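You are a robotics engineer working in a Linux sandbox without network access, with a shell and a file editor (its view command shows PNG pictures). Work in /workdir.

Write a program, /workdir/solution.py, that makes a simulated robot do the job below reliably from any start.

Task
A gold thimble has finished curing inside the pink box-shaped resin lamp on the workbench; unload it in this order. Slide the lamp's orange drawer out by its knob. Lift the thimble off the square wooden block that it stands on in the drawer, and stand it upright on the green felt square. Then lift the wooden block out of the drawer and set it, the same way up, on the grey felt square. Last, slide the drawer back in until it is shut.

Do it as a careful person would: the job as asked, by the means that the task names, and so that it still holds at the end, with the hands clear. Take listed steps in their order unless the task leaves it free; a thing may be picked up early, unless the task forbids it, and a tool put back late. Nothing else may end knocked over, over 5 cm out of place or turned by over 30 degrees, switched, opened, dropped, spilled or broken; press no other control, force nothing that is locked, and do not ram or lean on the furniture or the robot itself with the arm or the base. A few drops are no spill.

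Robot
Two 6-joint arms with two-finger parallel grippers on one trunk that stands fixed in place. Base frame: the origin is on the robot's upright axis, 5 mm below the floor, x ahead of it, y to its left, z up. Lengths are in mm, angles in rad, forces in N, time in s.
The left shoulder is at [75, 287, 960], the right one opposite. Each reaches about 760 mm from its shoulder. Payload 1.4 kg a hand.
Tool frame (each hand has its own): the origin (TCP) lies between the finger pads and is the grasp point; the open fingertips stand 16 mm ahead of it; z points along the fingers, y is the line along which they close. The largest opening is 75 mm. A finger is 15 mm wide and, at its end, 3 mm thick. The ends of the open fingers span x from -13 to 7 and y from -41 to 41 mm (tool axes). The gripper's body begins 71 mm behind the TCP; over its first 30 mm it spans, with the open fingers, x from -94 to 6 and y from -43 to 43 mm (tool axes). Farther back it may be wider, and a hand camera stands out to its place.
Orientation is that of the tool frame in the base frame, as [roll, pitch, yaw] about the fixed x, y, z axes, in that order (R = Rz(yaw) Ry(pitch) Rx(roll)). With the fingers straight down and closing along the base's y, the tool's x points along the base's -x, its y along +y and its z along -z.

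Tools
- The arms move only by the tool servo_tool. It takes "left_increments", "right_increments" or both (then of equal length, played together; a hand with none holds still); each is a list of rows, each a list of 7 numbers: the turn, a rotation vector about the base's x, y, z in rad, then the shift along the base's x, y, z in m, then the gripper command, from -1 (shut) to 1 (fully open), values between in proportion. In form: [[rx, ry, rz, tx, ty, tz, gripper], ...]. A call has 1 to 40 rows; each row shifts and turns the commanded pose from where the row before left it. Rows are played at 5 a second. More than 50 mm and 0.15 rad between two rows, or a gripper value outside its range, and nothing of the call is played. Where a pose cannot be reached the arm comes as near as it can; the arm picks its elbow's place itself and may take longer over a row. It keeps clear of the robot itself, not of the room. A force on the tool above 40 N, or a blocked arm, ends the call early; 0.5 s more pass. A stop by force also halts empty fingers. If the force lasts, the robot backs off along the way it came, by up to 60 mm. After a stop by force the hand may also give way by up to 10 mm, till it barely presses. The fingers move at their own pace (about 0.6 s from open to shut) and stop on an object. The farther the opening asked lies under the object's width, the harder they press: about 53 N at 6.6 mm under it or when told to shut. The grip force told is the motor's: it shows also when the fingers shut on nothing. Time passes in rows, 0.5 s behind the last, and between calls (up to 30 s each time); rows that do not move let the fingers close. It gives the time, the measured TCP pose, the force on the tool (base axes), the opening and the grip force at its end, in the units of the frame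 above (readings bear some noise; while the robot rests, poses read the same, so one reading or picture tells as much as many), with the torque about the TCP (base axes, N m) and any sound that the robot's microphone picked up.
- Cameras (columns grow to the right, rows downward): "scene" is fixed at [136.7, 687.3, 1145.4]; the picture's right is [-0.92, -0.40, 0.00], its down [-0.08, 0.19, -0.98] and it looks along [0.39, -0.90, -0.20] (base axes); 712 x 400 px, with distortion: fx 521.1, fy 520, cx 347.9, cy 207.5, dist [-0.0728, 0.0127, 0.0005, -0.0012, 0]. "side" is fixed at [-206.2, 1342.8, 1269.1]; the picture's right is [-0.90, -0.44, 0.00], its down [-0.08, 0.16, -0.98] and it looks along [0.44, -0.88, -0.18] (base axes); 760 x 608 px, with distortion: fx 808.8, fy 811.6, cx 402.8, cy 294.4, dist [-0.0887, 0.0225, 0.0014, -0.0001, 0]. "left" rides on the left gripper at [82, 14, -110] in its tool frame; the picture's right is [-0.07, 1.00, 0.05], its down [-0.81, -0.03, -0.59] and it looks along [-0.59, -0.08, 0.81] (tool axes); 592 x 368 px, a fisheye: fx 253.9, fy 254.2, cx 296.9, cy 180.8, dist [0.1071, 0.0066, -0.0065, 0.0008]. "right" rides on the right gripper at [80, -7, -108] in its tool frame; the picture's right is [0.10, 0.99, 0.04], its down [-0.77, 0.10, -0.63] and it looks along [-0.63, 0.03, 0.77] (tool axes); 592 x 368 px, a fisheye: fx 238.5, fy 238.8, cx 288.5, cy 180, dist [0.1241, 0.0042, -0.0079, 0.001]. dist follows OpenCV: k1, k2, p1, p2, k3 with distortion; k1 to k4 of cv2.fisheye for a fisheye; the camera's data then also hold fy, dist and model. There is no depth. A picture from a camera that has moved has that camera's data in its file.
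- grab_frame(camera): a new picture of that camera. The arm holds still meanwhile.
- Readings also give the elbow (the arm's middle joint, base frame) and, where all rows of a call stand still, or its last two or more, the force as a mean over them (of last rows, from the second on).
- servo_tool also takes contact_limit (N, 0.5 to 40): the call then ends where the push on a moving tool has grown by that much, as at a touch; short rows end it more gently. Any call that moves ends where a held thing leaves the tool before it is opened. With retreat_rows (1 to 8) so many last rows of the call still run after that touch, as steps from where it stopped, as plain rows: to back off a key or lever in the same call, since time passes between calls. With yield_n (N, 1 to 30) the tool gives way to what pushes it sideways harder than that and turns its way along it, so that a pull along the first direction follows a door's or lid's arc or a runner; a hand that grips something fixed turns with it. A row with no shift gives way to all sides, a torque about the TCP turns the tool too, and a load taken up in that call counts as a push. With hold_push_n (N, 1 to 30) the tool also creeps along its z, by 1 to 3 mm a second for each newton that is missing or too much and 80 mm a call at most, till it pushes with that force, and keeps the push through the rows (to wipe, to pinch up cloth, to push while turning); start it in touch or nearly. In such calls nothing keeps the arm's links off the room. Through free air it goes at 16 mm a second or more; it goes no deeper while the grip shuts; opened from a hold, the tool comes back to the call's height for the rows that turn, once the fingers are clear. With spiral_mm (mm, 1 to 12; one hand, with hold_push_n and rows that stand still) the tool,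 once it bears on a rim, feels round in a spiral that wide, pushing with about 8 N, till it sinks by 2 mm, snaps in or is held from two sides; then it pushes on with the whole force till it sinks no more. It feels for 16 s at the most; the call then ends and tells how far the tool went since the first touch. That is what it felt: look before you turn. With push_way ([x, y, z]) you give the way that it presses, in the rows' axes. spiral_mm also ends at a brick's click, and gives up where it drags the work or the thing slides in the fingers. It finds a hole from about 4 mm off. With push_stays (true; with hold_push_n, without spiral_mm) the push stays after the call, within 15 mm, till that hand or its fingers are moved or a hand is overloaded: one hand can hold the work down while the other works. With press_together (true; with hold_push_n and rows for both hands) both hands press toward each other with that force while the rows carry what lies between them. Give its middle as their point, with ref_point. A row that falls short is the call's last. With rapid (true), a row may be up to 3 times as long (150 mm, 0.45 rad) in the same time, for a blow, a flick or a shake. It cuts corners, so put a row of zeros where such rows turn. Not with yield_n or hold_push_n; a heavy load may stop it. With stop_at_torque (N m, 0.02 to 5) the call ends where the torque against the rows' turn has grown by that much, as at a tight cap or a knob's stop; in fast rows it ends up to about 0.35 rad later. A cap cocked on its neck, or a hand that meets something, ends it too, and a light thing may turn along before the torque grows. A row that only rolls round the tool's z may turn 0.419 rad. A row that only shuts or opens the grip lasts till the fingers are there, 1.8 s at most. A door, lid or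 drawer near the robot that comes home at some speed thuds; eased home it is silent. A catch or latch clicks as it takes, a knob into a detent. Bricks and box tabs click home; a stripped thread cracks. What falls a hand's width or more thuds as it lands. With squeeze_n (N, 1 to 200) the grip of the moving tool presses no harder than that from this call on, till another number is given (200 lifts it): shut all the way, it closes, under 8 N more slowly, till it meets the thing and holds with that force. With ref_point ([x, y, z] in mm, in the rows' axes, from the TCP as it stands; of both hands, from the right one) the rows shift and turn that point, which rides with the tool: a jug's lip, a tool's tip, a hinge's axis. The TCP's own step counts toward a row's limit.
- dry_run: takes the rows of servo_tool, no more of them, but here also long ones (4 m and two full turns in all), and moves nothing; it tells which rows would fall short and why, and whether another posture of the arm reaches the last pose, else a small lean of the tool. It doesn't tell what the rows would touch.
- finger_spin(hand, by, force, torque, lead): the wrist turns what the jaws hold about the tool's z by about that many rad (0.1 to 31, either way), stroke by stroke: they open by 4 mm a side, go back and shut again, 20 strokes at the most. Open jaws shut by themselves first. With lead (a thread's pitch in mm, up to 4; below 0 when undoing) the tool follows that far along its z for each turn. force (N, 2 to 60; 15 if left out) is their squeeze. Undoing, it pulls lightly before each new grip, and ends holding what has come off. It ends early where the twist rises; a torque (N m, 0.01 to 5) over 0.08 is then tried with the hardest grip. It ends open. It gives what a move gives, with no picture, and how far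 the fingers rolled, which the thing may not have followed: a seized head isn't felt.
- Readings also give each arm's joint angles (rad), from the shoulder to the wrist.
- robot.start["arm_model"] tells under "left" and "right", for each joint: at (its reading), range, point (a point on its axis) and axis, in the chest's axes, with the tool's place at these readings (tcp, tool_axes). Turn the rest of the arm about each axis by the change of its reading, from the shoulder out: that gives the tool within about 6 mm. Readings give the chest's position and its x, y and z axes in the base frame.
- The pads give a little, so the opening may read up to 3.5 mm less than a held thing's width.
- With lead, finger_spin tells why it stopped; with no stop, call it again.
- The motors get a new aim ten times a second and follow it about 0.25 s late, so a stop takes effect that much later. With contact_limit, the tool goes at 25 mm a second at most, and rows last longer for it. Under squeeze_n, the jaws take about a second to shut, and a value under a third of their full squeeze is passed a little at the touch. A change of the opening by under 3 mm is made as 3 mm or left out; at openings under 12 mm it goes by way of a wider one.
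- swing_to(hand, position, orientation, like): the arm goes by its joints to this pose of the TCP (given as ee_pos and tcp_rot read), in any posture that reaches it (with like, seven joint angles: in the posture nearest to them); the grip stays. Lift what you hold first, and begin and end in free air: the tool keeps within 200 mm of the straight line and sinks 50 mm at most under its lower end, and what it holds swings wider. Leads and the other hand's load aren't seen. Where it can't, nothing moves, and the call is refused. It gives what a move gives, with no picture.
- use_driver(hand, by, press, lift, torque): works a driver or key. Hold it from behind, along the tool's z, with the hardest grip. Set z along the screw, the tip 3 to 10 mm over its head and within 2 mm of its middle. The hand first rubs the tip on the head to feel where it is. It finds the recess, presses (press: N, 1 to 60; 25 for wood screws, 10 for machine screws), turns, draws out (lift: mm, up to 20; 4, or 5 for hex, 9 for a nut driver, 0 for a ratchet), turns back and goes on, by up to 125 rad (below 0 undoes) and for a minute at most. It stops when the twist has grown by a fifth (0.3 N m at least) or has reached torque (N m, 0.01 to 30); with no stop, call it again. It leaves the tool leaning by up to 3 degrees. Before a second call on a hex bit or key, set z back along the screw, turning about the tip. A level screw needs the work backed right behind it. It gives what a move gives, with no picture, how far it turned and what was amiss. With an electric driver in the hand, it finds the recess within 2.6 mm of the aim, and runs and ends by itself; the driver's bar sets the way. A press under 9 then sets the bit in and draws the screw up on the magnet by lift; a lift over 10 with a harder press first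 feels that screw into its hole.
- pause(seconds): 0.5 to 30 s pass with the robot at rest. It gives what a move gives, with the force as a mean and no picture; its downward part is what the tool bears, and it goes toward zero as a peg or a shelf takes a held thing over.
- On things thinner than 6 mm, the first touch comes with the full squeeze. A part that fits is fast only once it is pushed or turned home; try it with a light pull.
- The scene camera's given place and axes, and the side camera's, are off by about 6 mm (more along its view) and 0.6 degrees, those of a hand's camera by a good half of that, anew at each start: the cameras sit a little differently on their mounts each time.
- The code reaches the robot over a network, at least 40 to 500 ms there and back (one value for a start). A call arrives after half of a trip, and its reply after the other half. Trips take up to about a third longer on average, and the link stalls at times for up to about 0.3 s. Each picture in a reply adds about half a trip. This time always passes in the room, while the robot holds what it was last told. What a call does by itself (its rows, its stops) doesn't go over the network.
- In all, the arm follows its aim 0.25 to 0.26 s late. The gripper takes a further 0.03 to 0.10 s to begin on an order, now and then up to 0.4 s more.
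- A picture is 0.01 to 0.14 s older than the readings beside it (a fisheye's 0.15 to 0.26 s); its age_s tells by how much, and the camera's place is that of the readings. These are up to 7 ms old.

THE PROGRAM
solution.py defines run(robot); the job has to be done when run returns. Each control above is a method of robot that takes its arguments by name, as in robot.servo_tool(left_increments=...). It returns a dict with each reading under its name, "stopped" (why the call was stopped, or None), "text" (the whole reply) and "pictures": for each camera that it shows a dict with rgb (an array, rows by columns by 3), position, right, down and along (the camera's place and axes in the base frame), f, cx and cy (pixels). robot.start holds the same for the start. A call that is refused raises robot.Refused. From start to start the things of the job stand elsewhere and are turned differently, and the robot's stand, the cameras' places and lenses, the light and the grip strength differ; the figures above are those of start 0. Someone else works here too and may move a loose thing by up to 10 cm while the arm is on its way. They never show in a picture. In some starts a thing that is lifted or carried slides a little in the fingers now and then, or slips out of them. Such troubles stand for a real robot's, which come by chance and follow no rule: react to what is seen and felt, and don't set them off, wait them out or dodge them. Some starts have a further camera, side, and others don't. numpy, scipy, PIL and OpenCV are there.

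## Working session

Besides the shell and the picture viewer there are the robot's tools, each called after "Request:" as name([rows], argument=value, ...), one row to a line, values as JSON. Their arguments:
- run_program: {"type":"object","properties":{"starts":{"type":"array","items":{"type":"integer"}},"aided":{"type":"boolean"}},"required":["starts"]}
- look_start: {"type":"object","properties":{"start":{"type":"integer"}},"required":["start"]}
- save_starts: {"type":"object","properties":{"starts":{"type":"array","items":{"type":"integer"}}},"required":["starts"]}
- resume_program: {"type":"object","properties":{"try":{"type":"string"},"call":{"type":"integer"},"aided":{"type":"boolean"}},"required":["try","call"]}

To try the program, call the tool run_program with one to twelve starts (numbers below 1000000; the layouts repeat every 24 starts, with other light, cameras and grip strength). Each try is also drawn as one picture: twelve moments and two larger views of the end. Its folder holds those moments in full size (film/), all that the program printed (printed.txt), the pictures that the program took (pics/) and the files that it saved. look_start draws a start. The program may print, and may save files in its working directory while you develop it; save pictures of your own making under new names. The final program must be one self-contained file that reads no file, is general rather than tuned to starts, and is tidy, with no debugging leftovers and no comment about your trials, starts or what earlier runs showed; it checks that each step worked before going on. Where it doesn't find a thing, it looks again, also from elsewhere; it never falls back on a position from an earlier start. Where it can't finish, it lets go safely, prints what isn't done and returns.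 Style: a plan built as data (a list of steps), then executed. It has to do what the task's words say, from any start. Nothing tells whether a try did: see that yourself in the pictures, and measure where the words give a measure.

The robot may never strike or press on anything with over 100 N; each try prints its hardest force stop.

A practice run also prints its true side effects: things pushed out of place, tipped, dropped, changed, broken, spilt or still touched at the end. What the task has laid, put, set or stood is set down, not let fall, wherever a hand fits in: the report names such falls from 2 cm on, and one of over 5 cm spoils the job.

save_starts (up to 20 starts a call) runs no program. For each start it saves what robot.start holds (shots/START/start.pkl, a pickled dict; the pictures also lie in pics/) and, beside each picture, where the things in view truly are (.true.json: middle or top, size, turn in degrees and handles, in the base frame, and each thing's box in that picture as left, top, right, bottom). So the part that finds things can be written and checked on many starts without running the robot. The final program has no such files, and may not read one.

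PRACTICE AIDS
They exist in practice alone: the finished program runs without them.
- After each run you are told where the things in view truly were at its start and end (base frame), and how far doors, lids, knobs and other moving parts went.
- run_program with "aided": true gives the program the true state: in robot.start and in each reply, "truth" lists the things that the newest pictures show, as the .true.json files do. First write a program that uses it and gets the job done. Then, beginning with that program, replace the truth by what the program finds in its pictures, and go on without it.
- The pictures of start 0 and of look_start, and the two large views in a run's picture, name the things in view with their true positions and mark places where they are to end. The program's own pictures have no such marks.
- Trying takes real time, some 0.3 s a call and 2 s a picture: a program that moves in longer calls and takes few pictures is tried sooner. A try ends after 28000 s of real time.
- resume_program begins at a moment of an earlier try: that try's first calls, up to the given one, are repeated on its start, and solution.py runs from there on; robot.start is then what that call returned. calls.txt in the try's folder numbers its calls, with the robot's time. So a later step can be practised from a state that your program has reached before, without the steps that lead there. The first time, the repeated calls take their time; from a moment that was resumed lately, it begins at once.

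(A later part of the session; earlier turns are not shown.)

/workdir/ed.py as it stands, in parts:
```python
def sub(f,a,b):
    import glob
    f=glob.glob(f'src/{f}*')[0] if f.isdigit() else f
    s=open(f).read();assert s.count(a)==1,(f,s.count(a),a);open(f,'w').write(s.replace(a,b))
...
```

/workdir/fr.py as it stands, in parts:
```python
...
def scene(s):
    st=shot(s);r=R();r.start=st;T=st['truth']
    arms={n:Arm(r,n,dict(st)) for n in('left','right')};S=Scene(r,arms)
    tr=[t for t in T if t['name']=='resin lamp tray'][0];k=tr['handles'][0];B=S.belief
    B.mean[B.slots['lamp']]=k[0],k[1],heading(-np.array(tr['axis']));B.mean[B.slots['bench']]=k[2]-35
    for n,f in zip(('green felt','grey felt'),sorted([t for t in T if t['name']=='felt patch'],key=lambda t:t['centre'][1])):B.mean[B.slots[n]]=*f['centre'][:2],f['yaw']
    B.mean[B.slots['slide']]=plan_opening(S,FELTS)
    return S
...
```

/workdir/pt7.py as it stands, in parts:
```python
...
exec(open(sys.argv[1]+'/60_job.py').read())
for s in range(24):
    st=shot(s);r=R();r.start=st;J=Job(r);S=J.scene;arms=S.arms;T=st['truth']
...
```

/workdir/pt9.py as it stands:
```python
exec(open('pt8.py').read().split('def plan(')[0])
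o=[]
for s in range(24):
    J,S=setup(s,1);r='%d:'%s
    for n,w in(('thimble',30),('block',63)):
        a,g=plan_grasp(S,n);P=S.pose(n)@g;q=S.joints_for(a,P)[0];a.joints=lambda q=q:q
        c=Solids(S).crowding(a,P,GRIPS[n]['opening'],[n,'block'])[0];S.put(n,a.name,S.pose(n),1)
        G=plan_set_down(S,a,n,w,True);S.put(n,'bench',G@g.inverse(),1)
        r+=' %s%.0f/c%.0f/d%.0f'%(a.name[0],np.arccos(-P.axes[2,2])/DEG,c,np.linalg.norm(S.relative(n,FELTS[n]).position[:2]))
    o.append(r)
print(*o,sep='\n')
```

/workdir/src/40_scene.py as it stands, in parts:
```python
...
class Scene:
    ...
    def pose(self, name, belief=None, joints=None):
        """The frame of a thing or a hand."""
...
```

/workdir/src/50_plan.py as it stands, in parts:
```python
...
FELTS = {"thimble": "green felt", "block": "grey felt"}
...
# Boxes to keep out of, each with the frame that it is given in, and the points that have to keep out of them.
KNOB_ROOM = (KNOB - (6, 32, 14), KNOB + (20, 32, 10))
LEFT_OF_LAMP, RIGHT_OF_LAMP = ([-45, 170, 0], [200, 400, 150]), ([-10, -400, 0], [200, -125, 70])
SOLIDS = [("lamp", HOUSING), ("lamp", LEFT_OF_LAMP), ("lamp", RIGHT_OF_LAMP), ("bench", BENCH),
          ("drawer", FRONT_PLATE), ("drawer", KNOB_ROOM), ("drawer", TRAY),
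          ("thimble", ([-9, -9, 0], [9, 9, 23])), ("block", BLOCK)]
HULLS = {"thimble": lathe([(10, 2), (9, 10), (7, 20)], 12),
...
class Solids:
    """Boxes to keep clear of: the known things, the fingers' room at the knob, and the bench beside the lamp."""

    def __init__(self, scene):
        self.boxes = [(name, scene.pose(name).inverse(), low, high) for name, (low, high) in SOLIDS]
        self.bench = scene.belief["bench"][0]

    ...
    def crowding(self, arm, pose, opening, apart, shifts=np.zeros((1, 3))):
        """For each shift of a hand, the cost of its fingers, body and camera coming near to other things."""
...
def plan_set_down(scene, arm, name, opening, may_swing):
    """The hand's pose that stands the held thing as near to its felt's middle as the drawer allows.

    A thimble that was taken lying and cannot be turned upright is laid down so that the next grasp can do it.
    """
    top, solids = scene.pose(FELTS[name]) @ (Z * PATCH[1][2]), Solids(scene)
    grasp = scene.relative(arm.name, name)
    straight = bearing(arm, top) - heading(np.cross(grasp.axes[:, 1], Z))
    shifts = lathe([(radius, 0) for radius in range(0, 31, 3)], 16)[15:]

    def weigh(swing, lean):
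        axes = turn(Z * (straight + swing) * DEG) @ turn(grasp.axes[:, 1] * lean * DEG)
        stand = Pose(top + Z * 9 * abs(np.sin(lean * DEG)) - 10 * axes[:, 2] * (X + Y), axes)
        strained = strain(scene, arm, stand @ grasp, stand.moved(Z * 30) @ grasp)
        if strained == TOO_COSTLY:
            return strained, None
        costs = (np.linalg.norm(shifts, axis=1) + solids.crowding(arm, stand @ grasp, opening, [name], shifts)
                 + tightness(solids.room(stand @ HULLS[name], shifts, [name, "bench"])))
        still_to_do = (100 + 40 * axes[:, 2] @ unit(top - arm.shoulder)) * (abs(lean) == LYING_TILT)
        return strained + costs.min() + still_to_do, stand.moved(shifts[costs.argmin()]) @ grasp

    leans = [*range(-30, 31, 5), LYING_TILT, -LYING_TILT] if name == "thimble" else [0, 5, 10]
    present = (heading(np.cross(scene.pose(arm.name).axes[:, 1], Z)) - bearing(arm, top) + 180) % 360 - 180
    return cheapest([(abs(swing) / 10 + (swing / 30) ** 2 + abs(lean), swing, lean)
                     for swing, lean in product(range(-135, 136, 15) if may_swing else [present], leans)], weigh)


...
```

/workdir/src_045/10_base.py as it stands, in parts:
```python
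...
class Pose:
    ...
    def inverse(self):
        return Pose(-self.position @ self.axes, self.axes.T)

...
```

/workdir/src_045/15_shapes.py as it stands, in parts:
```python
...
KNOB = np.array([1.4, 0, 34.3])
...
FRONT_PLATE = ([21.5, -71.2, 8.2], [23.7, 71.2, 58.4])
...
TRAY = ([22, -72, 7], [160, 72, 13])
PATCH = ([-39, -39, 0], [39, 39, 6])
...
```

```bash
cd /workdir && rm -rf src_try && cp -r src src_try && python - <<'E'
from ed import sub
f='src_try/50_plan.py'
sub(f,'''KNOB_ROOM = (KNOB - (6, 32, 14), KNOB + (20, 32, 10))
''','''KNOB_BOX, KNOB_ROOM = (KNOB - (5, 10, 10), KNOB + (20, 10, 10)), (KNOB - (6, 32, 14), KNOB + (20, 32, 10))
''')
sub(f,'''("drawer", FRONT_PLATE), ("drawer", KNOB_ROOM), ("drawer", TRAY),
          ("thimble"''','''("drawer", FRONT_PLATE), ("drawer", TRAY), ("thimble"''')
sub(f,'''    def __init__(self, scene):
        self.boxes = [(name, scene.pose(name).inverse(), low, high) for name, (low, high) in SOLIDS]''','''    def __init__(self, scene, knob=KNOB_ROOM):
        self.boxes = [(name, scene.pose(name).inverse(), *box) for name, box in [*SOLIDS, ("drawer", knob)]]''')
sub(f,'''    top, solids = scene.pose(FELTS[name]) @ (Z * PATCH[1][2]), Solids(scene)''','''    top, solids, bare = scene.pose(FELTS[name]) @ (Z * PATCH[1][2]), Solids(scene), Solids(scene, KNOB_BOX)''')
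sub(f,'solids.crowding(arm, stand @ grasp, opening','bare.crowding(arm, stand @ grasp, opening')
E
python pt8.py src_try 1 | head -9 | tr -s ' ' | sed 's/ kz.*//';python pt9.py src_try > /tmp/t.txt; paste /tmp/n.txt /tmp/t.txt | awk -F'\t' '$1!=$2'
```

```text
19 slide 84 l felt in drawer [-6. -8.] thimble in drawer [-21. -7.] in felt [-16. -3.] yaw 15 pitch 46 knob room 5.1
19 slide 84 r felt in drawer [-6. -8.] thimble in drawer [-22. -13.] in felt [-14. -9.] yaw 31 pitch 47 knob room 1.2
19 slide 86 l felt in drawer [-4. -8.] thimble in drawer [-22. -6.] in felt [-19. -4.] yaw 15 pitch 46 knob room 5.7
19 slide 86 r felt in drawer [-4. -8.] thimble in drawer [-20. -13.] in felt [-14. -9.] yaw 31 pitch 47 knob room 0.7
19 slide 89 l felt in drawer [-1. -8.] thimble in drawer [-20. 2.] in felt [-21. 4.] yaw 0 pitch 46 knob room 12.0
19 slide 89 r felt in drawer [-1. -8.] thimble in drawer [-20. -14.] in felt [-16. -11.] yaw 31 pitch 47 knob room 0.2
9 slide 101 r felt in drawer [ -5. -44.] thimble in drawer [ -5. -44.] in felt [0. 0.] yaw 24 pitch 45 knob room 6.8
16 slide 87 r felt in drawer [ -6. -35.] thimble in drawer [-12. -41.] in felt [-7. 5.] yaw 28 pitch 48 knob room 5.1
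17 slide 101 r felt in drawer [-16. -21.] thimble in drawer [-18. -19.] in felt [-2. -2.] yaw 29 pitch 36 knob room 4.7
9: r45/c0/d6 r45/c0/d0	9: r45/c0/d0 r45/c0/d0
16: r48/c0/d12 l51/c0/d0	16: r48/c0/d9 l51/c0/d0
17: r36/c0/d6 r36/c0/d0	17: r36/c0/d3 r36/c0/d0
19: l51/c0/d25 l51/c13/d1	19: l51/c0/d19 l51/c13/d1
```

```bash
cd /workdir && sed -i 's/(KNOB - (6, 32, 14), KNOB/(KNOB - (10, 32, 14), KNOB/' src_try/50_plan.py && python pt8.py src_try 1 | head -9 | tr -s ' ' | sed 's/ kz.*//';python pt9.py src_try > /tmp/t.txt; paste /tmp/n.txt /tmp/t.txt | awk -F'\t' '$1!=$2'; (python pt7.py src_try | cut -d'|' -f2,3 | nl -v0 > /tmp/a.txt) & python pt7.py src_045 | cut -d'|' -f2,3 | nl -v0 > /tmp/b.txt; wait; diff /tmp/b.txt /tmp/a.txt | grep '^[<>]' | tr -s ' \t' ' '; grep -c HIGH /tmp/a.txt /tmp/b.txt
```

```text
19 slide 84 l felt in drawer [-6. -8.] thimble in drawer [-24. -6.] in felt [-19. -4.] yaw 15 pitch 46 knob room 5.5
19 slide 84 r felt in drawer [-6. -8.] thimble in drawer [-25. -14.] in felt [-16. -11.] yaw 31 pitch 47 knob room 1.3
19 slide 86 l felt in drawer [-4. -8.] thimble in drawer [-25. -6.] in felt [-22. -4.] yaw 0 pitch 46 knob room 7.3
19 slide 86 r felt in drawer [-4. -8.] thimble in drawer [-25. -15.] in felt [-19. -12.] yaw 31 pitch 47 knob room 2.2
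19 slide 89 l felt in drawer [-1. -8.] thimble in drawer [-25. -5.] in felt [-25. -4.] yaw 0 pitch 46 knob room 7.6
19 slide 89 r felt in drawer [-1. -8.] thimble in drawer [-25. -15.] in felt [-22. -14.] yaw 31 pitch 47 knob room 1.5
9 slide 101 r felt in drawer [ -5. -44.] thimble in drawer [ -5. -44.] in felt [0. 0.] yaw 24 pitch 45 knob room 6.8
16 slide 87 r felt in drawer [ -6. -35.] thimble in drawer [-11. -45.] in felt [-12. 3.] yaw 28 pitch 48 knob room 5.3
17 slide 101 r felt in drawer [-16. -21.] thimble in drawer [-22. -22.] in felt [-0. -6.] yaw 29 pitch 36 knob room 5.1
9: r45/c0/d6 r45/c0/d0	9: r45/c0/d0 r45/c0/d0
19: l51/c0/d25 l51/c13/d1	19: l51/c0/d22 l51/c13/d1
21: r48/c0/d0 r51/c0/d18	21: r48/c0/d0 r51/c0/d24
< 19 l 2 83 HIGH [-90. -8.] | l 3 47 
> 19 l 2 83 HIGH [-90. -8.] | l 3 84 HIGH [-117. 207.] 
/tmp/a.txt:24
/tmp/b.txt:24
```

```bash
cd /workdir && sed -i 's/(KNOB - (10, 32, 14), KNOB/(KNOB - (6, 32, 14), KNOB/' src_try/50_plan.py && sed 's/for s in range(24)/for s in (12,16,19,21)/' pt7.py > pt7b.py && for v in "5, 10, 10" "5, 18, 10" "3, 32, 10"; do sed -i -E "s/KNOB_BOX, KNOB_ROOM = \(KNOB - \([0-9, ]+\)/KNOB_BOX, KNOB_ROOM = (KNOB - ($v)/" src_try/50_plan.py; echo "$v"; python pt8.py src_try 1 | sed -n '3,6p;8p' | tr -s ' ' | sed 's/ kz.*//; s/felt in drawer [^]]*\]//; s/thimble in drawer//'; done; for j in 86 87 88; do sed -i -E "s/= 50, [0-9]+, 100/= 50, $j, 100/" src_try/50_plan.py; echo $j $(python pt7b.py src_try | cut -d'|' -f3 | tr '\n' ';'); done
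```

```text
5, 10, 10
19 slide 86 l   [-22. -6.] in felt [-19. -4.] yaw 15 pitch 46 knob room 5.7
19 slide 86 r   [-20. -13.] in felt [-14. -9.] yaw 31 pitch 47 knob room 0.7
19 slide 89 l   [-20. 2.] in felt [-21. 4.] yaw 0 pitch 46 knob room 12.0
19 slide 89 r   [-20. -14.] in felt [-16. -11.] yaw 31 pitch 47 knob room 0.2
16 slide 87 r   [-12. -41.] in felt [-7. 5.] yaw 28 pitch 48 knob room 5.1
5, 18, 10
19 slide 86 l   [-22. -13.] in felt [-16. -10.] yaw 15 pitch 46 knob room 2.7
19 slide 86 r   [-23. -13.] in felt [-17. -10.] yaw 16 pitch 47 knob room 0.9
19 slide 89 l   [-22. -14.] in felt [-19. -12.] yaw 15 pitch 46 knob room 2.0
19 slide 89 r   [-21. -24.] in felt [-15. -21.] yaw 31 pitch 47 knob room -2.2
16 slide 87 r   [-18. -34.] in felt [-2. 12.] yaw 28 pitch 48 knob room 3.1
3, 32, 10
19 slide 86 l   [-23. 2.] in felt [-21. 4.] yaw 0 pitch 46 knob room 13.2
19 slide 86 r   [-26. -6.] in felt [-22. -4.] yaw 16 pitch 47 knob room 4.4
19 slide 89 l   [-20. 2.] in felt [-21. 4.] yaw 0 pitch 46 knob room 12.0
19 slide 89 r   [-26. -6.] in felt [-25. -5.] yaw 16 pitch 47 knob room 4.7
16 slide 87 r   [-12. -41.] in felt [-7. 5.] yaw 28 pitch 48 knob room 5.1
86 r 2 47 ; l 3 47 ; l 3 84 HIGH [-117. 207.] ; r 3 47 ;
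87 r 2 47 ; l 3 47 ; l 3 47 ; r 3 47 ;
88 r 2 47 ; l 3 47 ; l 3 47 ; r 3 47 ;
```

```bash
cd /workdir && diff src/50_plan.py src_try/50_plan.py; grep -n "JUST_OUT" src/*.py; cat build.sh; ls
```

```text
10c10
< HALF_OUT, JUST_OUT, FULLY_OUT = 50, 86, 100
---
> HALF_OUT, JUST_OUT, FULLY_OUT = 50, 88, 100
13c13
< KNOB_ROOM = (KNOB - (6, 32, 14), KNOB + (20, 32, 10))
---
> KNOB_BOX, KNOB_ROOM = (KNOB - (3, 32, 10), KNOB + (20, 10, 10)), (KNOB - (6, 32, 14), KNOB + (20, 32, 10))
16,17c16
<           ("drawer", FRONT_PLATE), ("drawer", KNOB_ROOM), ("drawer", TRAY),
<           ("thimble", ([-9, -9, 0], [9, 9, 23])), ("block", BLOCK)]
---
>           ("drawer", FRONT_PLATE), ("drawer", TRAY), ("thimble", ([-9, -9, 0], [9, 9, 23])), ("block", BLOCK)]
37,38c36,37
<     def __init__(self, scene):
<         self.boxes = [(name, scene.pose(name).inverse(), low, high) for name, (low, high) in SOLIDS]
---
>     def __init__(self, scene, knob=KNOB_ROOM):
>         self.boxes = [(name, scene.pose(name).inverse(), *box) for name, box in [*SOLIDS, ("drawer", knob)]]
184c183
<     top, solids = scene.pose(FELTS[name]) @ (Z * PATCH[1][2]), Solids(scene)
---
>     top, solids, bare = scene.pose(FELTS[name]) @ (Z * PATCH[1][2]), Solids(scene), Solids(scene, KNOB_BOX)
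195c194
<         costs = (np.linalg.norm(shifts, axis=1) + solids.crowding(arm, stand @ grasp, opening, [name], shifts)
---
>         costs = (np.linalg.norm(shifts, axis=1) + bare.crowding(arm, stand @ grasp, opening, [name], shifts)
src/50_plan.py:10:HALF_OUT, JUST_OUT, FULLY_OUT = 50, 86, 100
src/50_plan.py:103:    return max(opening, JUST_OUT)
src/60_job.py:260:        if self.scene.slide < JUST_OUT - 5:
src/60_job.py:334:            if scene.slide > opening + 6 or scene.carrier[name] == "drawer" and scene.slide < JUST_OUT - 7:
#!/bin/sh
cd /workdir
if [ "$1" = dev ]; then cat src/*.py ovl.py dev.py $2 > solution.py; else cat src/*.py > solution.py; fi
python -m py_compile solution.py && wc -l solution.py
__pycache__
a1.py
a2.py
a3.py
a4.py
a5.py
a6.py
a7.py
a8.py
bd.pkl
bd.py
bt.py
bt2.py
build.sh
cal.py
cam.py
cl.py
cl2.py
col.py
data.py
dev.py
drop.py
drop2.py
drop3.py
drop4.py
drop5.py
drop6.py
ds.py
ds2.py
e1.py
ed.py
ends.py
exp2.py
explib.py
f.sh
fc.py
fm.py
fr.py
g.sh
gm.py
gold1.py
h.sh
i.sh
k1.py
k2.py
k3.py
kin.py
lag.py
lag2.py
lag3.py
lag4.pkl
lag4.py
lag5.py
ly.py
m.png
m2.png
marks.py
mk.py
mont.py
off1.py
old
ov
ovl.py
pale.py
pb.py
pics
plantest.py
pnp.pkl
po.py
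po2.py
po3.py
po4.py
po5.py
pt2.py
pt3.py
pt4.py
pt5.py
pt6.py
pt7.py
pt7b.py
pt8.py
pt9.py
q1.py
q2.py
q3.py
reach.py
replay.py
rp2.py
rt.py
rt2.py
runs
sc.py
sg.py
sh2.py
shots
show.py
shp.py
sl.py
solution.py
src
src_012
src_015
src_019
src_022
src_023
src_025
src_030
src_033
src_035
src_040
src_041
src_043
src_045
src_try
st.py
start0
summ.py
t1.py
tr.py
v.sh
zoom.py
```

```bash
cd /workdir && cat src/50_plan.py
```

```text
# ---------------------------------------------------------------- choosing hand poses

FELTS = {"thimble": "green felt", "block": "grey felt"}
# For each thing: the opening to come with, the grip in N, and the widths at which the fingers may stop on it.
GRIPS = {
    "thimble": dict(opening=40, squeeze=20, widths=(7, 25)),
    "block": dict(opening=WIDE_OPEN, squeeze=30, widths=(43, 56)),
    "knob": dict(opening=40, squeeze=35, widths=(16, 25)),
}
HALF_OUT, JUST_OUT, FULLY_OUT = 50, 86, 100
ALOFT = 82    # height over the bench at which a carried thing clears the drawer's front
# Boxes to keep out of, each with the frame that it is given in, and the points that have to keep out of them.
KNOB_ROOM = (KNOB - (6, 32, 14), KNOB + (20, 32, 10))
LEFT_OF_LAMP, RIGHT_OF_LAMP = ([-45, 170, 0], [200, 400, 150]), ([-10, -400, 0], [200, -125, 70])
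SOLIDS = [("lamp", HOUSING), ("lamp", LEFT_OF_LAMP), ("lamp", RIGHT_OF_LAMP), ("bench", BENCH),
          ("drawer", FRONT_PLATE), ("drawer", KNOB_ROOM), ("drawer", TRAY),
          ("thimble", ([-9, -9, 0], [9, 9, 23])), ("block", BLOCK)]
HULLS = {"thimble": lathe([(10, 2), (9, 10), (7, 20)], 12),
         "block": np.mgrid[-25:26:10, -25:26:10, 2:25:22].reshape(3, -1).T}
FINGER_BACK = [(-7, 2.6, 15.5), (-40, 11, -22), (-94, 24, -55)]    # its outer edge, from the tip to the root
FINGER_SKIN = np.vstack([np.mgrid[x:6:7j, 0:y:3j, z:z:1j].reshape(3, -1).T
                         for ends in zip(FINGER_BACK, FINGER_BACK[1:]) for x, y, z in np.linspace(*ends, 7)])
GRIPPER_BODY = np.mgrid[-94:7:20, -43:44:43, -101:-70:30].reshape(3, -1).T
CAMERA_RADIUS = 20
CLUTTER_HEIGHT = 9
EASY_REACH = 600
TOO_COSTLY = 400


def tightness(room):
    return 2 * (6 - room).clip(0) ** 2


class Solids:
    """Boxes to keep clear of: the known things, the fingers' room at the knob, and the bench beside the lamp."""

    def __init__(self, scene):
        self.boxes = [(name, scene.pose(name).inverse(), low, high) for name, (low, high) in SOLIDS]
        self.bench = scene.belief["bench"][0]

    def room(self, points, shifts, apart):
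        """For each shift of a set of points, its distance to the nearest solid except those named."""
        nearest = np.full(len(shifts), np.inf)
        for name, inverse, low, high in self.boxes:
            if name not in apart:
                local = inverse @ (shifts[:, None] + points)
                outside = np.maximum(low - local, local - high)
                distances = np.linalg.norm(outside.clip(0), axis=2) + outside.max(2).clip(max=0)
                nearest = np.minimum(nearest, distances.min(1))
        return nearest

    def crowding(self, arm, pose, opening, apart, shifts=np.zeros((1, 3))):
        """For each shift of a hand, the cost of its fingers, body and camera coming near to other things."""
        finger, camera = FINGER_SKIN + Y * opening / 2, pose @ [arm.camera_place]
        rooms = [self.room(pose @ np.vstack([finger, finger * (1, -1, 1)]), shifts, apart + ["bench"]),
                 self.room(pose @ GRIPPER_BODY, shifts, apart) - 7,
                 self.room(camera, shifts, apart) - CAMERA_RADIUS,
                 (camera + shifts)[:, 2] - self.bench - CLUTTER_HEIGHT - CAMERA_RADIUS]
        return sum(map(tightness, rooms))


def cheapest(options, weigh):
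    """The outcome of the best of (cost, ...) options; `weigh` gives an option's further cost and its outcome."""
    least, best = TOO_COSTLY, None
    for cost, *option in sorted(options, key=lambda entry: entry[0]):
        if cost < least:
            further, outcome = weigh(*option)
            if cost + further < least:
                least, best = cost + further, outcome
    if best is None:
        raise Failed("no hand can get there")
    return best


def strain(scene, arm, *poses):
    """The cost of poses that an arm reaches only at a stretch, or not at all."""
    spare = min(scene.joints_for(arm, pose)[1] for pose in poses)
    return np.interp(spare, (LEAST_TRAVEL, AMPLE_TRAVEL), (TOO_COSTLY, 0))


def bearing(arm, position):
    return heading(position - arm.shoulder)


def fingertips_at(position, axes):
    return Pose(position - axes @ FINGERTIP, axes)


def stand_off(pose, back, up):
    """A hand's pose drawn back and up, without moving along the line on which the fingers close."""
    ahead = unit(np.cross(pose.axes[:, 1], Z))
    return pose.moved(np.cross(ahead, pose.axes[:, 1]) * up - ahead * back)


def plan_opening(scene, names):
    """How far the drawer may stay out without being in the way of these things on their felts."""
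    opening = FULLY_OUT
    for name, (low, high) in product(names, (FRONT_PLATE, KNOB_ROOM)):
        ahead, aside, _ = scene.relative(FELTS[name], "lamp").position
        radius = HULLS[name][:, 0].max() - 2
        if abs(aside) < high[1] + radius:
            opening = min(opening, low[0] - ahead - radius)
    return max(opening, JUST_OUT)


def plan_rest(scene, arm):
    """Where, in the lamp's frame, the steadying hand rests: on the front left of the top, far from the start key."""
    lamp, spot = scene.pose("lamp"), np.array([55, 40, HOUSING[1][2]])
    yaw = min(-28, bearing(arm, lamp @ spot) - heading(lamp.axes[:, 0]))

    def weigh(rest):
        return strain(scene, arm, lamp @ rest, lamp @ rest.moved(Z * 20)), rest

    return cheapest([(pitch, fingertips_at(spot, hand_axes(pitch, yaw))) for pitch in range(42, 88, 3)], weigh)


def knob_holds():
    """Ways to take the knob, rolled away from the steadying hand, as (cost, hand pose in the drawer's frame)."""
    for pitch, roll, yaw in product(range(37, 78, 3), (28, 36, 46), range(-16, 25, 8)):
        axes = turn(Z * yaw * DEG) @ turn(X * roll * DEG) @ hand_axes(pitch, 0)
        yield abs(pitch - 49) + abs(roll - 36) / 3 + abs(yaw), Pose(KNOB - 6 * axes[:, 2], axes)


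def plan_knob_grasp(scene, arm, opening, present):
    """The grasp with which to slide the drawer to an opening; the present one, if there is one and it will do."""
    lamp, solids = scene.pose("lamp"), Solids(scene)
    stroke = -np.outer(np.linspace(min(scene.slide, opening) - 3, max(scene.slide, opening), 8), lamp.axes[:, 0])
    apart = ["drawer"] + [name for name in scene.carrier if scene.carrier[name] == "drawer"]

    def weigh(grasp):
        crowded = solids.crowding(arm, lamp @ grasp, GRIPS["knob"]["opening"], apart, stroke).max()
        return crowded + strain(scene, arm, lamp @ grasp.moved(X * 10)), grasp

    return cheapest([*knob_holds(), *[(-15, present)] * bool(present)], weigh)


def holds(name, thing, straight):
    """Ways to take a thing, as (cost, hand pose), for an arm that comes from this direction."""
    if name == "block":
        facing = heading(thing.axes[:, 0])
        for quarter, skew, short, pitch in product(range(4), (0, 6, 12), (0, 5, 10), range(18, 64, 3)):
            swing = (facing + 90 * quarter - straight + 180) % 360 - 180
            yaw = straight + swing - skew * np.sign(swing)
            tips = thing.position + turn(Z * yaw * DEG) @ (4 - short, 0, 12)
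            if abs(swing) < 70:
                yield abs(pitch - 36) + skew + short / 2 + abs(swing) / 10, fingertips_at(tips, hand_axes(pitch, yaw))
    elif not lying(thing):
        for swing, pitch in product(range(-45, 46, 15), range(18, 64, 3)):
            tips = thing.position + turn(Z * (straight + swing) * DEG) @ ((pitch - 33) / 3, 0, 4.5)
            yield abs(pitch - 36) + abs(swing) / 5, fingertips_at(tips, hand_axes(pitch, straight + swing))
    else:
        for sense, roll, pitch in product((1, -1), (0, -16, 16), range(-36, 57, 4)):
            axes = turn(thing.axes[:, 2] * roll * DEG) @ hand_axes(pitch, heading(sense * thing.axes[:, 2]))
            depth = (7 - 6.5 * abs(np.sin(pitch * DEG))) / np.cos(pitch * DEG)
            too_flat = abs(pitch + sense * LYING_TILT - 8) - 42
            cost = too_flat if too_flat < 30 else 60 + abs(pitch - 30) / 4
            yield cost + abs(roll), Pose(thing @ (Z * 12) + axes[:, 2] * (depth - FINGERTIP[2]), axes)


def plan_grasp(scene, name):
    """The arm and its grasp, in the thing's frame, with which a thing can be taken to its felt."""
    thing, target, solids = scene.pose(name), scene.pose(FELTS[name]).position, Solids(scene)
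    apart = [name] + ["block"] * bool(thing.position[2] > scene.pose("block").position[2] + 20)

    def weigh(arm, grasp):
        crowded = solids.crowding(arm, grasp, GRIPS[name]["opening"], apart)[0]
        return crowded + strain(scene, arm, grasp, grasp.moved(Z * 40)), (arm, thing.inverse() @ grasp)

    def remoteness(arm):
        distance = np.linalg.norm(target - arm.shoulder)
        above = fingertips_at(target + Z * 30, hand_axes(52, bearing(arm, target)))
        return distance / 20 + max(0, distance - EASY_REACH) + strain(scene, arm, above)

    arms = {arm: remoteness(arm) for arm in scene.arms.values()}
    return cheapest([(cost + arms[arm], arm, grasp) for arm in arms
                     for cost, grasp in holds(name, thing, bearing(arm, thing.position))], weigh)


def plan_set_down(scene, arm, name, opening, may_swing):
    """The hand's pose that stands the held thing as near to its felt's middle as the drawer allows.

    A thimble that was taken lying and cannot be turned upright is laid down so that the next grasp can do it.
    """
    top, solids = scene.pose(FELTS[name]) @ (Z * PATCH[1][2]), Solids(scene)
    grasp = scene.relative(arm.name, name)
    straight = bearing(arm, top) - heading(np.cross(grasp.axes[:, 1], Z))
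    shifts = lathe([(radius, 0) for radius in range(0, 31, 3)], 16)[15:]

    def weigh(swing, lean):
        axes = turn(Z * (straight + swing) * DEG) @ turn(grasp.axes[:, 1] * lean * DEG)
        stand = Pose(top + Z * 9 * abs(np.sin(lean * DEG)) - 10 * axes[:, 2] * (X + Y), axes)
        strained = strain(scene, arm, stand @ grasp, stand.moved(Z * 30) @ grasp)
        if strained == TOO_COSTLY:
            return strained, None
        costs = (np.linalg.norm(shifts, axis=1) + solids.crowding(arm, stand @ grasp, opening, [name], shifts)
                 + tightness(solids.room(stand @ HULLS[name], shifts, [name, "bench"])))
        still_to_do = (100 + 40 * axes[:, 2] @ unit(top - arm.shoulder)) * (abs(lean) == LYING_TILT)
        return strained + costs.min() + still_to_do, stand.moved(shifts[costs.argmin()]) @ grasp

    leans = [*range(-30, 31, 5), LYING_TILT, -LYING_TILT] if name == "thimble" else [0, 5, 10]
    present = (heading(np.cross(scene.pose(arm.name).axes[:, 1], Z)) - bearing(arm, top) + 180) % 360 - 180
    return cheapest([(abs(swing) / 10 + (swing / 30) ** 2 + abs(lean), swing, lean)
                     for swing, lean in product(range(-135, 136, 15) if may_swing else [present], leans)], weigh)


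def plan_route(scene, arm, name, goal):
    """Hand poses that take the held thing up to a goal no higher than need be: round the drawer's front, or over it.

    Where there is little room at the goal, they end above it.
    """
    start, solids, lamp = scene.pose(arm.name), Solids(scene), scene.pose("lamp")
    held = scene.relative(name, arm.name)

    def height(pose):
        return (pose @ held @ SHAPES[name].points)[:, 2].min() - solids.bench

    def aloft(pose):
        return pose.moved(Z * (ALOFT - height(pose)))

    def clear(pose):
        return (solids.room(pose @ held @ HULLS[name], np.zeros((1, 3)), [name])[0] > 11
                and solids.crowding(arm, pose, arm.read("grip_width"), [name])[0] < 10)

    routes = [[goal]]
    if height(start) < FRONT_PLATE[1][2]:
        outward, backward = lamp.axes[:, 1] * np.sign((lamp.inverse() @ goal.position)[1]), -lamp.axes[:, 0]
        routes += [[start.moved(outward * aside + backward * back) for back in backs] + [goal.moved(off)]
                   for off, aside, backs in product((outward * 8, (outward + backward) * 10),
                                                    (118, 130, 110), ((8,), (8, 70), (8, 130)))]
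    routes += [[aloft(start), aloft(start.toward(goal, share)), goal] for share in (0.6, 0.8)]
    return next((route for route in routes if all(map(clear, path([start, *route], 12)[1:]))),
                [aloft(start), aloft(goal)])
```

```bash
cd /workdir && cat src/60_job.py
```

```text
# ---------------------------------------------------------------- the steps

# Places for the left hand to look from, mirrored for the right: position, pitch, yaw.
LOOKOUTS = [((380, 240, 1050), 30, -35), ((400, 200, 1050), 45, -20), ((330, 170, 1050), 18, -10)]
OUT_OF_THE_WAY = ((370, 390, 1050), 25, 10)
SAFE_HEIGHT, VIEW_HEIGHT = 135, 170    # over the bench: of the hands, of a searching camera
VIEW_ANGLE = 26                        # degrees off a camera's axis within which a thing shows whole
STEADY_FORCE = 18                      # N
BENDING = [0.5, 1, 1, 3, 2, 1]         # degrees by which a load may put the joints off their readings
LIFT = 34                              # mm by which a thing is raised off its place
SHUT = 1.5                             # mm of opening under which the drawer counts as shut
ATTEMPTS, FRESH_START = 6, 3           # tries at a step, and after how many of them a held thing is put back


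class Job:
    """The steps of the job. Each checks its outcome and raises Failed if it did not come about."""

    def __init__(self, robot):
        readings = dict(robot.start)
        self.left, self.right = Arm(robot, "left", readings), Arm(robot, "right", readings)
        self.scene = Scene(robot, {"left": self.left, "right": self.right})
        self.rested_at, self.taken_at = None, {}

    # moving

    def hand(self, arm):
        return self.scene.pose(arm.name)

    def joints_near(self, arm, goal):
        """Joint readings for a pose, with the fingers raised as far as it takes to reach there."""
        hinge = unit(np.cross(goal.position - arm.shoulder, Z))
        for lean in range(0, 51, 2):
            leaning = Pose(goal.position, turn(hinge * lean * DEG) @ goal.axes)
            joints, spare = self.scene.joints_for(arm, leaning)
            if spare > LEAST_TRAVEL:
                return joints
        raise Failed(f"the {arm.name} hand cannot reach there")

    def go(self, arm, *goals, stride=25):
        arm.move([self.joints_near(arm, goal) for goal in goals], stride)

    def settle(self, arm, goal):
        """Go the last millimetres, and again if the joints stick short of the pose or slip past it."""
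        self.go(arm, goal, stride=4)
        for beyond in (0, 6):
            miss = goal.position - self.hand(arm).position
            if np.linalg.norm(miss) > 3:
                self.go(arm, goal.moved(miss.clip(-beyond, beyond)), stride=4)

    def park(self, arm, place=LOOKOUTS[0]):
        """Raise a hand clear of everything and take it to one of its waiting places."""
        (x, y, z), pitch, yaw = place
        start, goal = self.hand(arm), Pose((x, y * arm.side, z), hand_axes(pitch, yaw * arm.side))
        rise = max(0, self.scene.belief["bench"][0] + SAFE_HEIGHT - start.position[2])
        if arm.name not in self.scene.carrier.values():
            arm.asked_opening = WIDE_OPEN
        self.go(arm, start.moved(Z * rise - X * rise / 4), goal, stride=30)
        arm.trim(self.joints_near(arm, goal))

    def approach(self, arm, name, goal, standoffs):
        """Come up to a pose in a thing's frame, looking again from each stand-off (back, up)."""
        scene = self.scene
        for back, up in standoffs:
            for _ in range(3):
                aim = scene.pose(name) @ goal
                self.go(arm, stand_off(aim, back, up), stride=20)
                self.see(arm, name, "drawer", "lamp", FELTS.get(name))
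                if name in FELTS and name not in scene.found:
                    raise Failed(f"the {name} has not been seen yet")
                if np.linalg.norm((scene.pose(name) @ goal).position - aim.position) < 25:
                    break
                if (back, up) != standoffs[0]:
                    raise Failed(f"the {name} has moved")
        aim, start = scene.pose(name) @ goal, self.hand(arm)
        self.go(arm, aim.toward(start, min(0.5, 8 / np.linalg.norm(aim.position - start.position))), stride=7)
        scene.look(arm)
        if np.linalg.norm((scene.pose(name) @ goal).position - self.hand(arm).position) > 20:
            raise Failed(f"the hand did not get to the {name}")
        self.settle(arm, scene.pose(name) @ goal)

    def holding(self, arm, name):
        low, high = GRIPS[name]["widths"]
        return low < arm.read("grip_width") < high

    def check_hold(self, arm, name):
        if not self.holding(arm, name):
            raise Failed(f"the {name} is not between the fingers")

    def close_on(self, arm, name):
        arm.grip(0, squeeze_n=GRIPS[name]["squeeze"])
        if abs(arm.read("grip_width") - NEST_RIM_WIDTH) < 5:
            arm.grip(WIDE_OPEN)
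            self.settle(arm, self.hand(arm).moved(Z * 8))
            arm.grip(0)
        self.check_hold(arm, name)

    # looking

    def see(self, arm, *names):
        """Take a picture, which has to show at least one of these things."""
        if self.scene.look(arm).sighted.isdisjoint(names):
            raise Failed(f"the {names[0]} is not to be seen")

    def survey(self, *needed):
        """Look from the free hands, from one place after another, till these things have been seen."""
        missing = set(needed)
        for lookout in LOOKOUTS:
            for arm in (self.left, self.right):
                if arm.name not in self.scene.carrier.values():
                    self.park(arm, lookout)
                    missing -= self.scene.look(arm).sighted
                    if lookout is not LOOKOUTS[0]:
                        self.park(arm)
            if not missing:
                return
        raise Failed("not found: " + ", ".join(sorted(missing)))

    def nearer_arm(self, spot):
        return min(self.scene.arms.values(), key=lambda arm: np.linalg.norm(spot - arm.shoulder))

    def look_down(self, arm, spot, swing):
        """Look at a spot from as near as there is room for the hand and a steep, full view for its camera."""
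        scene, solids, outward = self.scene, Solids(self.scene), (spot - arm.shoulder) * (X + Y)
        foot = arm.shoulder * (X + Y) + unit(outward) * np.clip(np.linalg.norm(outward), 300, 580) + Z * solids.bench
        frame = Pose(foot, turn(Z * (heading(outward) + swing) * DEG))
        for back, up in product(range(20, 121, 20), range(90, 161, 10)):
            pose = scene.pose(arm.name, joints=self.joints_near(arm, frame @ Pose((-back, 0, up), hand_axes(15, 0))))
            eye = pose @ arm.camera_place
            in_view = unit(spot - eye) @ pose.axes @ arm.camera_aim > np.cos(VIEW_ANGLE * DEG)
            if in_view and eye[2] > foot[2] + VIEW_HEIGHT and not solids.crowding(arm, pose.moved(-10 * Z), 100, [])[0]:
                break
        self.go(arm, pose)
        return scene.look(arm)

    def view_from_above(self, name):
        spot = self.scene.pose(name).position
        arm = self.nearer_arm(spot)
        view = self.look_down(arm, spot, 0)
        self.park(arm)
        return view

    def examine(self, name, spot):
        """Look round a spot from three sides; if the thing shows from all of them, note how it lies."""
        scene, arm, aim, views, votes = self.scene, self.nearer_arm(spot), spot, [], []
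        for swing, radius in ((0, 50), (-40, 15), (40, 15)):
            views.append(self.look_down(arm, aim, swing))
            scores, poses = zip(*views[-1].guesses(name, aim, radius))
            if max(scores) < GLIMPSED[name]:
                break
            votes.append(scores)
            aim = poses[np.argmax(scores)].position
        self.park(arm)
        if len(votes) < 3:
            return False
        score, pose = common_block(views, spot) if name == "block" else likeliest(zip(np.mean(votes, 0), poses))
        if score < FOUND[name]:
            return False
        scene.put(name, scene.landing(name, pose.position, -Z, 0)[1], pose, [5, 5, 2, 2, 2, 10])
        scene.found.add(name)
        scene.lost.discard(name)
        return True

    def search(self, name):
        """Find a lost thing: where it was last, or else wherever the lookouts show something like it."""
        self.scene.lost.add(name)
        last = self.scene.pose(name).position
        if self.examine(name, last):
            return
        for lookout, arm in product(LOOKOUTS, (self.left, self.right)):
            self.park(arm, lookout)
            score, pose = likeliest(self.scene.look(arm).guesses(name, last, 130))
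            self.park(arm)
            if score > GLIMPSED[name] and self.examine(name, pose.position):
                return
        raise Failed(f"the {name} is not to be found")

    # the drawer

    def steady_lamp(self):
        """Hold the lamp down with the left hand, since it stands loose."""
        scene, arm = self.scene, self.left
        arm.asked_opening = 0
        self.approach(arm, "lamp", plan_rest(scene, arm), [(80, 45), (10, 16)])
        height = arm.pose().position[2]
        arm.press(-Z * 2)
        if arm.pose().position[2] < height - 12:
            raise Failed("the hand does not rest on the lamp")
        arm.press(-Z * STEADY_FORCE)
        scene.loosen("left joints", BENDING)
        scene.look(arm)
        self.rested_at = scene.relative(arm.name, "lamp").position[:2]

    def take_knob(self, opening, present):
        """Get a grasp on the knob that suits the way to this opening."""
        arm, grasp = self.right, plan_knob_grasp(self.scene, self.right, opening, present)
        if grasp is not present:
            if present:
                self.let_go(arm)
            arm.asked_opening = GRIPS["knob"]["opening"]
            self.approach(arm, "drawer", grasp, [(60, 60), (22, 22)])
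            self.close_on(arm, "knob")
        return grasp

    def stroke(self, length, stride):
        """Draw the held knob out by about this much; gives how far the drawer is seen to have gone."""
        scene, arm = self.scene, self.right
        slide, hand, lamp = scene.slide, self.hand(arm), scene.pose("lamp")
        arm.play([arm.command.moved(-length * lamp.axes[:, 0])], stride)
        drawn = (hand.position - self.hand(arm).position) @ lamp.axes[:, 0]
        scene.belief = scene.belief.reset("slide", slide + drawn, abs(drawn) / 2 + 1)
        scene.loosen("lamp", [abs(drawn) / 2, 3, 2])
        self.see(arm, "drawer")
        scene.look(self.left)
        self.check_hold(arm, "knob")
        if np.linalg.norm(scene.relative(self.left.name, "lamp").position[:2] - self.rested_at) > 20:
            raise Failed("the lamp goes along with the drawer")
        return np.sign(length) * (scene.slide - slide)

    def slide_to(self, opening):
        """Slide the drawer to an opening, or to its outer stop if that comes a little sooner."""
        sense = np.sign(opening - self.scene.slide)
        for longest in [25] + [40] * 9:
            way = sense * (opening - self.scene.slide)
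            if way < 2:
                return
            gone = self.stroke(sense * np.clip(way if way < 22 else way - 10, 4, longest), stride=6)
            if sense > 0 and self.scene.slide > opening - (12 if gone < 2 else 3):
                return
        raise Failed("the drawer does not slide")

    def ease_home(self):
        """Push the drawer in, slowly at the end, till it goes no farther."""
        self.slide_to(min(6, self.scene.slide))
        for _ in range(4):
            gone = self.stroke(-4 - max(self.scene.slide, 0), stride=0.6)
            if self.scene.slide < -0.5 or gone < 0.7 and self.scene.slide < SHUT:
                return

    def slide_drawer(self, *openings):
        """Take the knob and slide the drawer to these openings while the other hand steadies the lamp."""
        scene, arm, grasp = self.scene, self.right, None
        self.steady_lamp()
        for opening in openings:
            grasp = self.take_knob(opening, grasp)
            if opening > 0:
                self.slide_to(opening)
            else:
                self.ease_home()
        self.let_go(arm)
        self.park(arm)
        self.let_go(self.left)
        scene.loosen("slide", 4)
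        scene.loosen("lamp", [4, 3, 1])
        scene.look(self.left)
        self.park(self.left)
        scene.look(self.left)

    def open_drawer(self):
        self.slide_drawer(FULLY_OUT, plan_opening(self.scene, FELTS))
        if self.scene.slide < JUST_OUT - 5:
            raise Failed("the drawer is not out")

    def shut_drawer(self):
        self.slide_drawer(min(HALF_OUT, self.scene.slide), 0)
        if self.scene.slide > SHUT:
            raise Failed("the drawer is not shut")

    # the thimble and the block

    def grasp(self, name):
        """Close a hand on a thing. For one that lies on its side, the fingertips go right down to its support."""
        scene = self.scene
        arm, grasp = plan_grasp(scene, name)
        self.park(self.right if arm is self.left else self.left, OUT_OF_THE_WAY)
        arm.asked_opening = GRIPS[name]["opening"]
        height = (scene.pose(name) @ grasp).position[2] - scene.belief["bench"][0]
        self.go(arm, stand_off(scene.pose(name) @ grasp, 40, SAFE_HEIGHT + 10 - height))
        self.approach(arm, name, grasp, [(40, 75), (10, 36)])
        if lying(scene.pose(name)):
            self.go(arm, self.hand(arm).moved(-Z * 5), stride=2)
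        self.close_on(arm, name)
        return arm

    def pick(self, name):
        """Grasp a thing and lift it. One that cannot be grasped has to be looked for anew."""
        scene = self.scene
        try:
            arm = self.grasp(name)
        except Failed:
            scene.lost.add(name)
            raise
        scene.put(name, arm.name, scene.pose(name), [2, 2, 2, 4, 4, 4])
        self.taken_at[name] = self.hand(arm)
        self.go(arm, self.hand(arm).moved(Z * LIFT), stride=10)
        self.check_hold(arm, name)
        scene.look(arm)

    def place(self, name):
        """Carry the held thing to its felt, set it down there and draw the hand back."""
        scene, felt = self.scene, FELTS[name]
        arm = scene.arms[scene.carrier[name]]
        opening = min(WIDE_OPEN, arm.read("grip_width") + 14)
        for up, from_afar in ((LIFT + 4, True), (25, False), (-3, False)):
            aim, goal = scene.pose(felt).position, plan_set_down(scene, arm, name, opening, from_afar).moved(Z * up)
            if from_afar:
                self.go(arm, *plan_route(scene, arm, name, goal), stride=14)
            else:
                self.go(arm, goal, stride=6)
            self.check_hold(arm, name)
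            if felt not in scene.look(arm).sighted and up > 0:
                self.survey(felt)
            if np.linalg.norm(scene.pose(felt).position - aim) > 15:
                raise Failed(f"the {felt} has moved")
        arm.grip(opening)
        pose = scene.pose(name)
        scene.put(name, "bench", Pose(pose.position, turn(Z * heading(pose.axes[:, 0]) * DEG)), [4, 4, 2, 2, 2, 4])
        self.go(arm, self.hand(arm).moved(Z * 40 - X * 8), stride=8)
        if not (scene.look(arm).shows_upright(name) and self.on_felt(name)):
            scene.lost.add(name)
        self.park(arm)
        scene.look(arm)

    def on_felt(self, name):
        pose = self.scene.relative(name, FELTS[name])
        return abs(pose.position[:2]).max() < 32 and pose.position[2] < 14 and pose.axes[2, 2] > np.cos(15 * DEG)

    def transfer(self, name):
        """Take a thing from wherever it is to its felt."""
        scene = self.scene
        if name in scene.lost:
            self.search(name)
        if scene.carrier[name] not in scene.arms:
            opening = plan_opening(scene, [name])
            if scene.slide > opening + 6 or scene.carrier[name] == "drawer" and scene.slide < JUST_OUT - 7:
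                self.slide_drawer(opening)
            self.pick(name)
        self.place(name)
        if name in scene.lost:
            self.search(name)
        if not self.on_felt(name):
            raise Failed(f"the {name} does not stand on the {FELTS[name]}")

    def centre(self, name, tolerance, opening):
        """Set a thing down anew if it is too far off its felt's middle, with the drawer at most this far out."""
        scene = self.scene
        if name not in scene.lost and scene.carrier[name] not in scene.arms:
            self.view_from_above(name)
        miss = np.linalg.norm(scene.relative(name, FELTS[name]).position - Z * PATCH[1][2])
        if name in scene.lost or miss > tolerance:
            if scene.slide > opening + 10:
                self.slide_drawer(opening)
            self.transfer(name)

    def confirm(self, name):
        """See that a thing still stands on its felt, and put it back if not."""
        scene = self.scene
        if scene.carrier[name] not in scene.arms:
            if not (self.view_from_above(name).shows_upright(name) and self.on_felt(name)):
                self.search(name)
        if not self.on_felt(name):
            self.transfer(name)

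    def confirm_way_up(self):
        """See that the block's top, which bears stains of resin, is still its top."""
        scene, view = self.scene, self.view_from_above("block")
        top = view.camera(scene.belief).inverse() @ scene.pose("block") @ Pose(Z * BLOCK[1][2])
        if "block" not in view.sighted or not view.picture.stained(top):
            raise Failed("the block's stained face is not seen on top")

    # after trouble

    def let_go(self, arm):
        """Take a hand off whatever it presses on or grips."""
        if arm.resting_joints is not None:
            arm.press(np.zeros(3))
            self.scene.loosen(f"{arm.name} joints", BENDING)
        elif arm.asked_opening == 0:
            arm.grip(arm.read("grip_width") + 19)
        self.go(arm, stand_off(self.hand(arm), 15, 35), stride=10)

    def withdraw(self, arm, keep):
        """Get a hand clear. What it still holds is kept aloft, or else put back where it was taken."""
        scene = self.scene
        for name in [name for name in scene.carrier if scene.carrier[name] == arm.name]:
            arm.grip(0)
            if self.holding(arm, name):
                rise = scene.belief["bench"][0] + ALOFT - scene.pose(name).position[2]
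                self.go(arm, self.hand(arm).moved(Z * rise), stride=10)
                if keep:
                    return
                self.go(arm, self.taken_at[name].moved(Z * 70), self.taken_at[name], stride=8)
            scene.put(name, "bench", scene.pose(name), 1)
            scene.lost.add(name)
        if self.hand(arm).position[2] < scene.belief["bench"][0] + SAFE_HEIGHT:
            self.let_go(arm)
        self.park(arm)
        scene.loosen("slide", 5)
        scene.look(arm)


PLAN = [
    ("find the lamp and the felts", Job.survey, ("drawer", "green felt", "grey felt")),
    ("slide the drawer out", Job.open_drawer, ()),
    ("stand the thimble on the green felt", Job.transfer, ("thimble",)),
    ("move the thimble inward if it is at its felt's edge", Job.centre, ("thimble", 28, FULLY_OUT)),
    ("set the block on the grey felt", Job.transfer, ("block",)),
    ("move the block inward if it is at its felt's edge", Job.centre, ("block", 15, HALF_OUT)),
    ("slide the drawer shut", Job.shut_drawer, ()),
    ("see that the thimble still stands on its felt", Job.confirm, ("thimble",)),
    ("see that the block is still on its felt", Job.confirm, ("block",)),
    ("see that the block is the same way up", Job.confirm_way_up, ()),
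]


def succeeds(robot, words, step, *arguments):
    try:
        step(*arguments)
    except (Failed, robot.Refused) as trouble:
        print(f"Trouble with '{words}': {trouble}")
        return False
    return True


def run(robot):
    job = Job(robot)
    for index, (words, step, arguments) in enumerate(PLAN):
        for attempt in range(1, ATTEMPTS + 1):
            if succeeds(robot, words, step, job, *arguments):
                print(f"Done: {words}")
                break
            for arm in (job.right, job.left):
                succeeds(robot, f"get the {arm.name} hand clear", job.withdraw, arm, attempt % FRESH_START > 0)
        else:
            print("Not done: " + "; ".join(entry[0] for entry in PLAN[index:]))
            return
```

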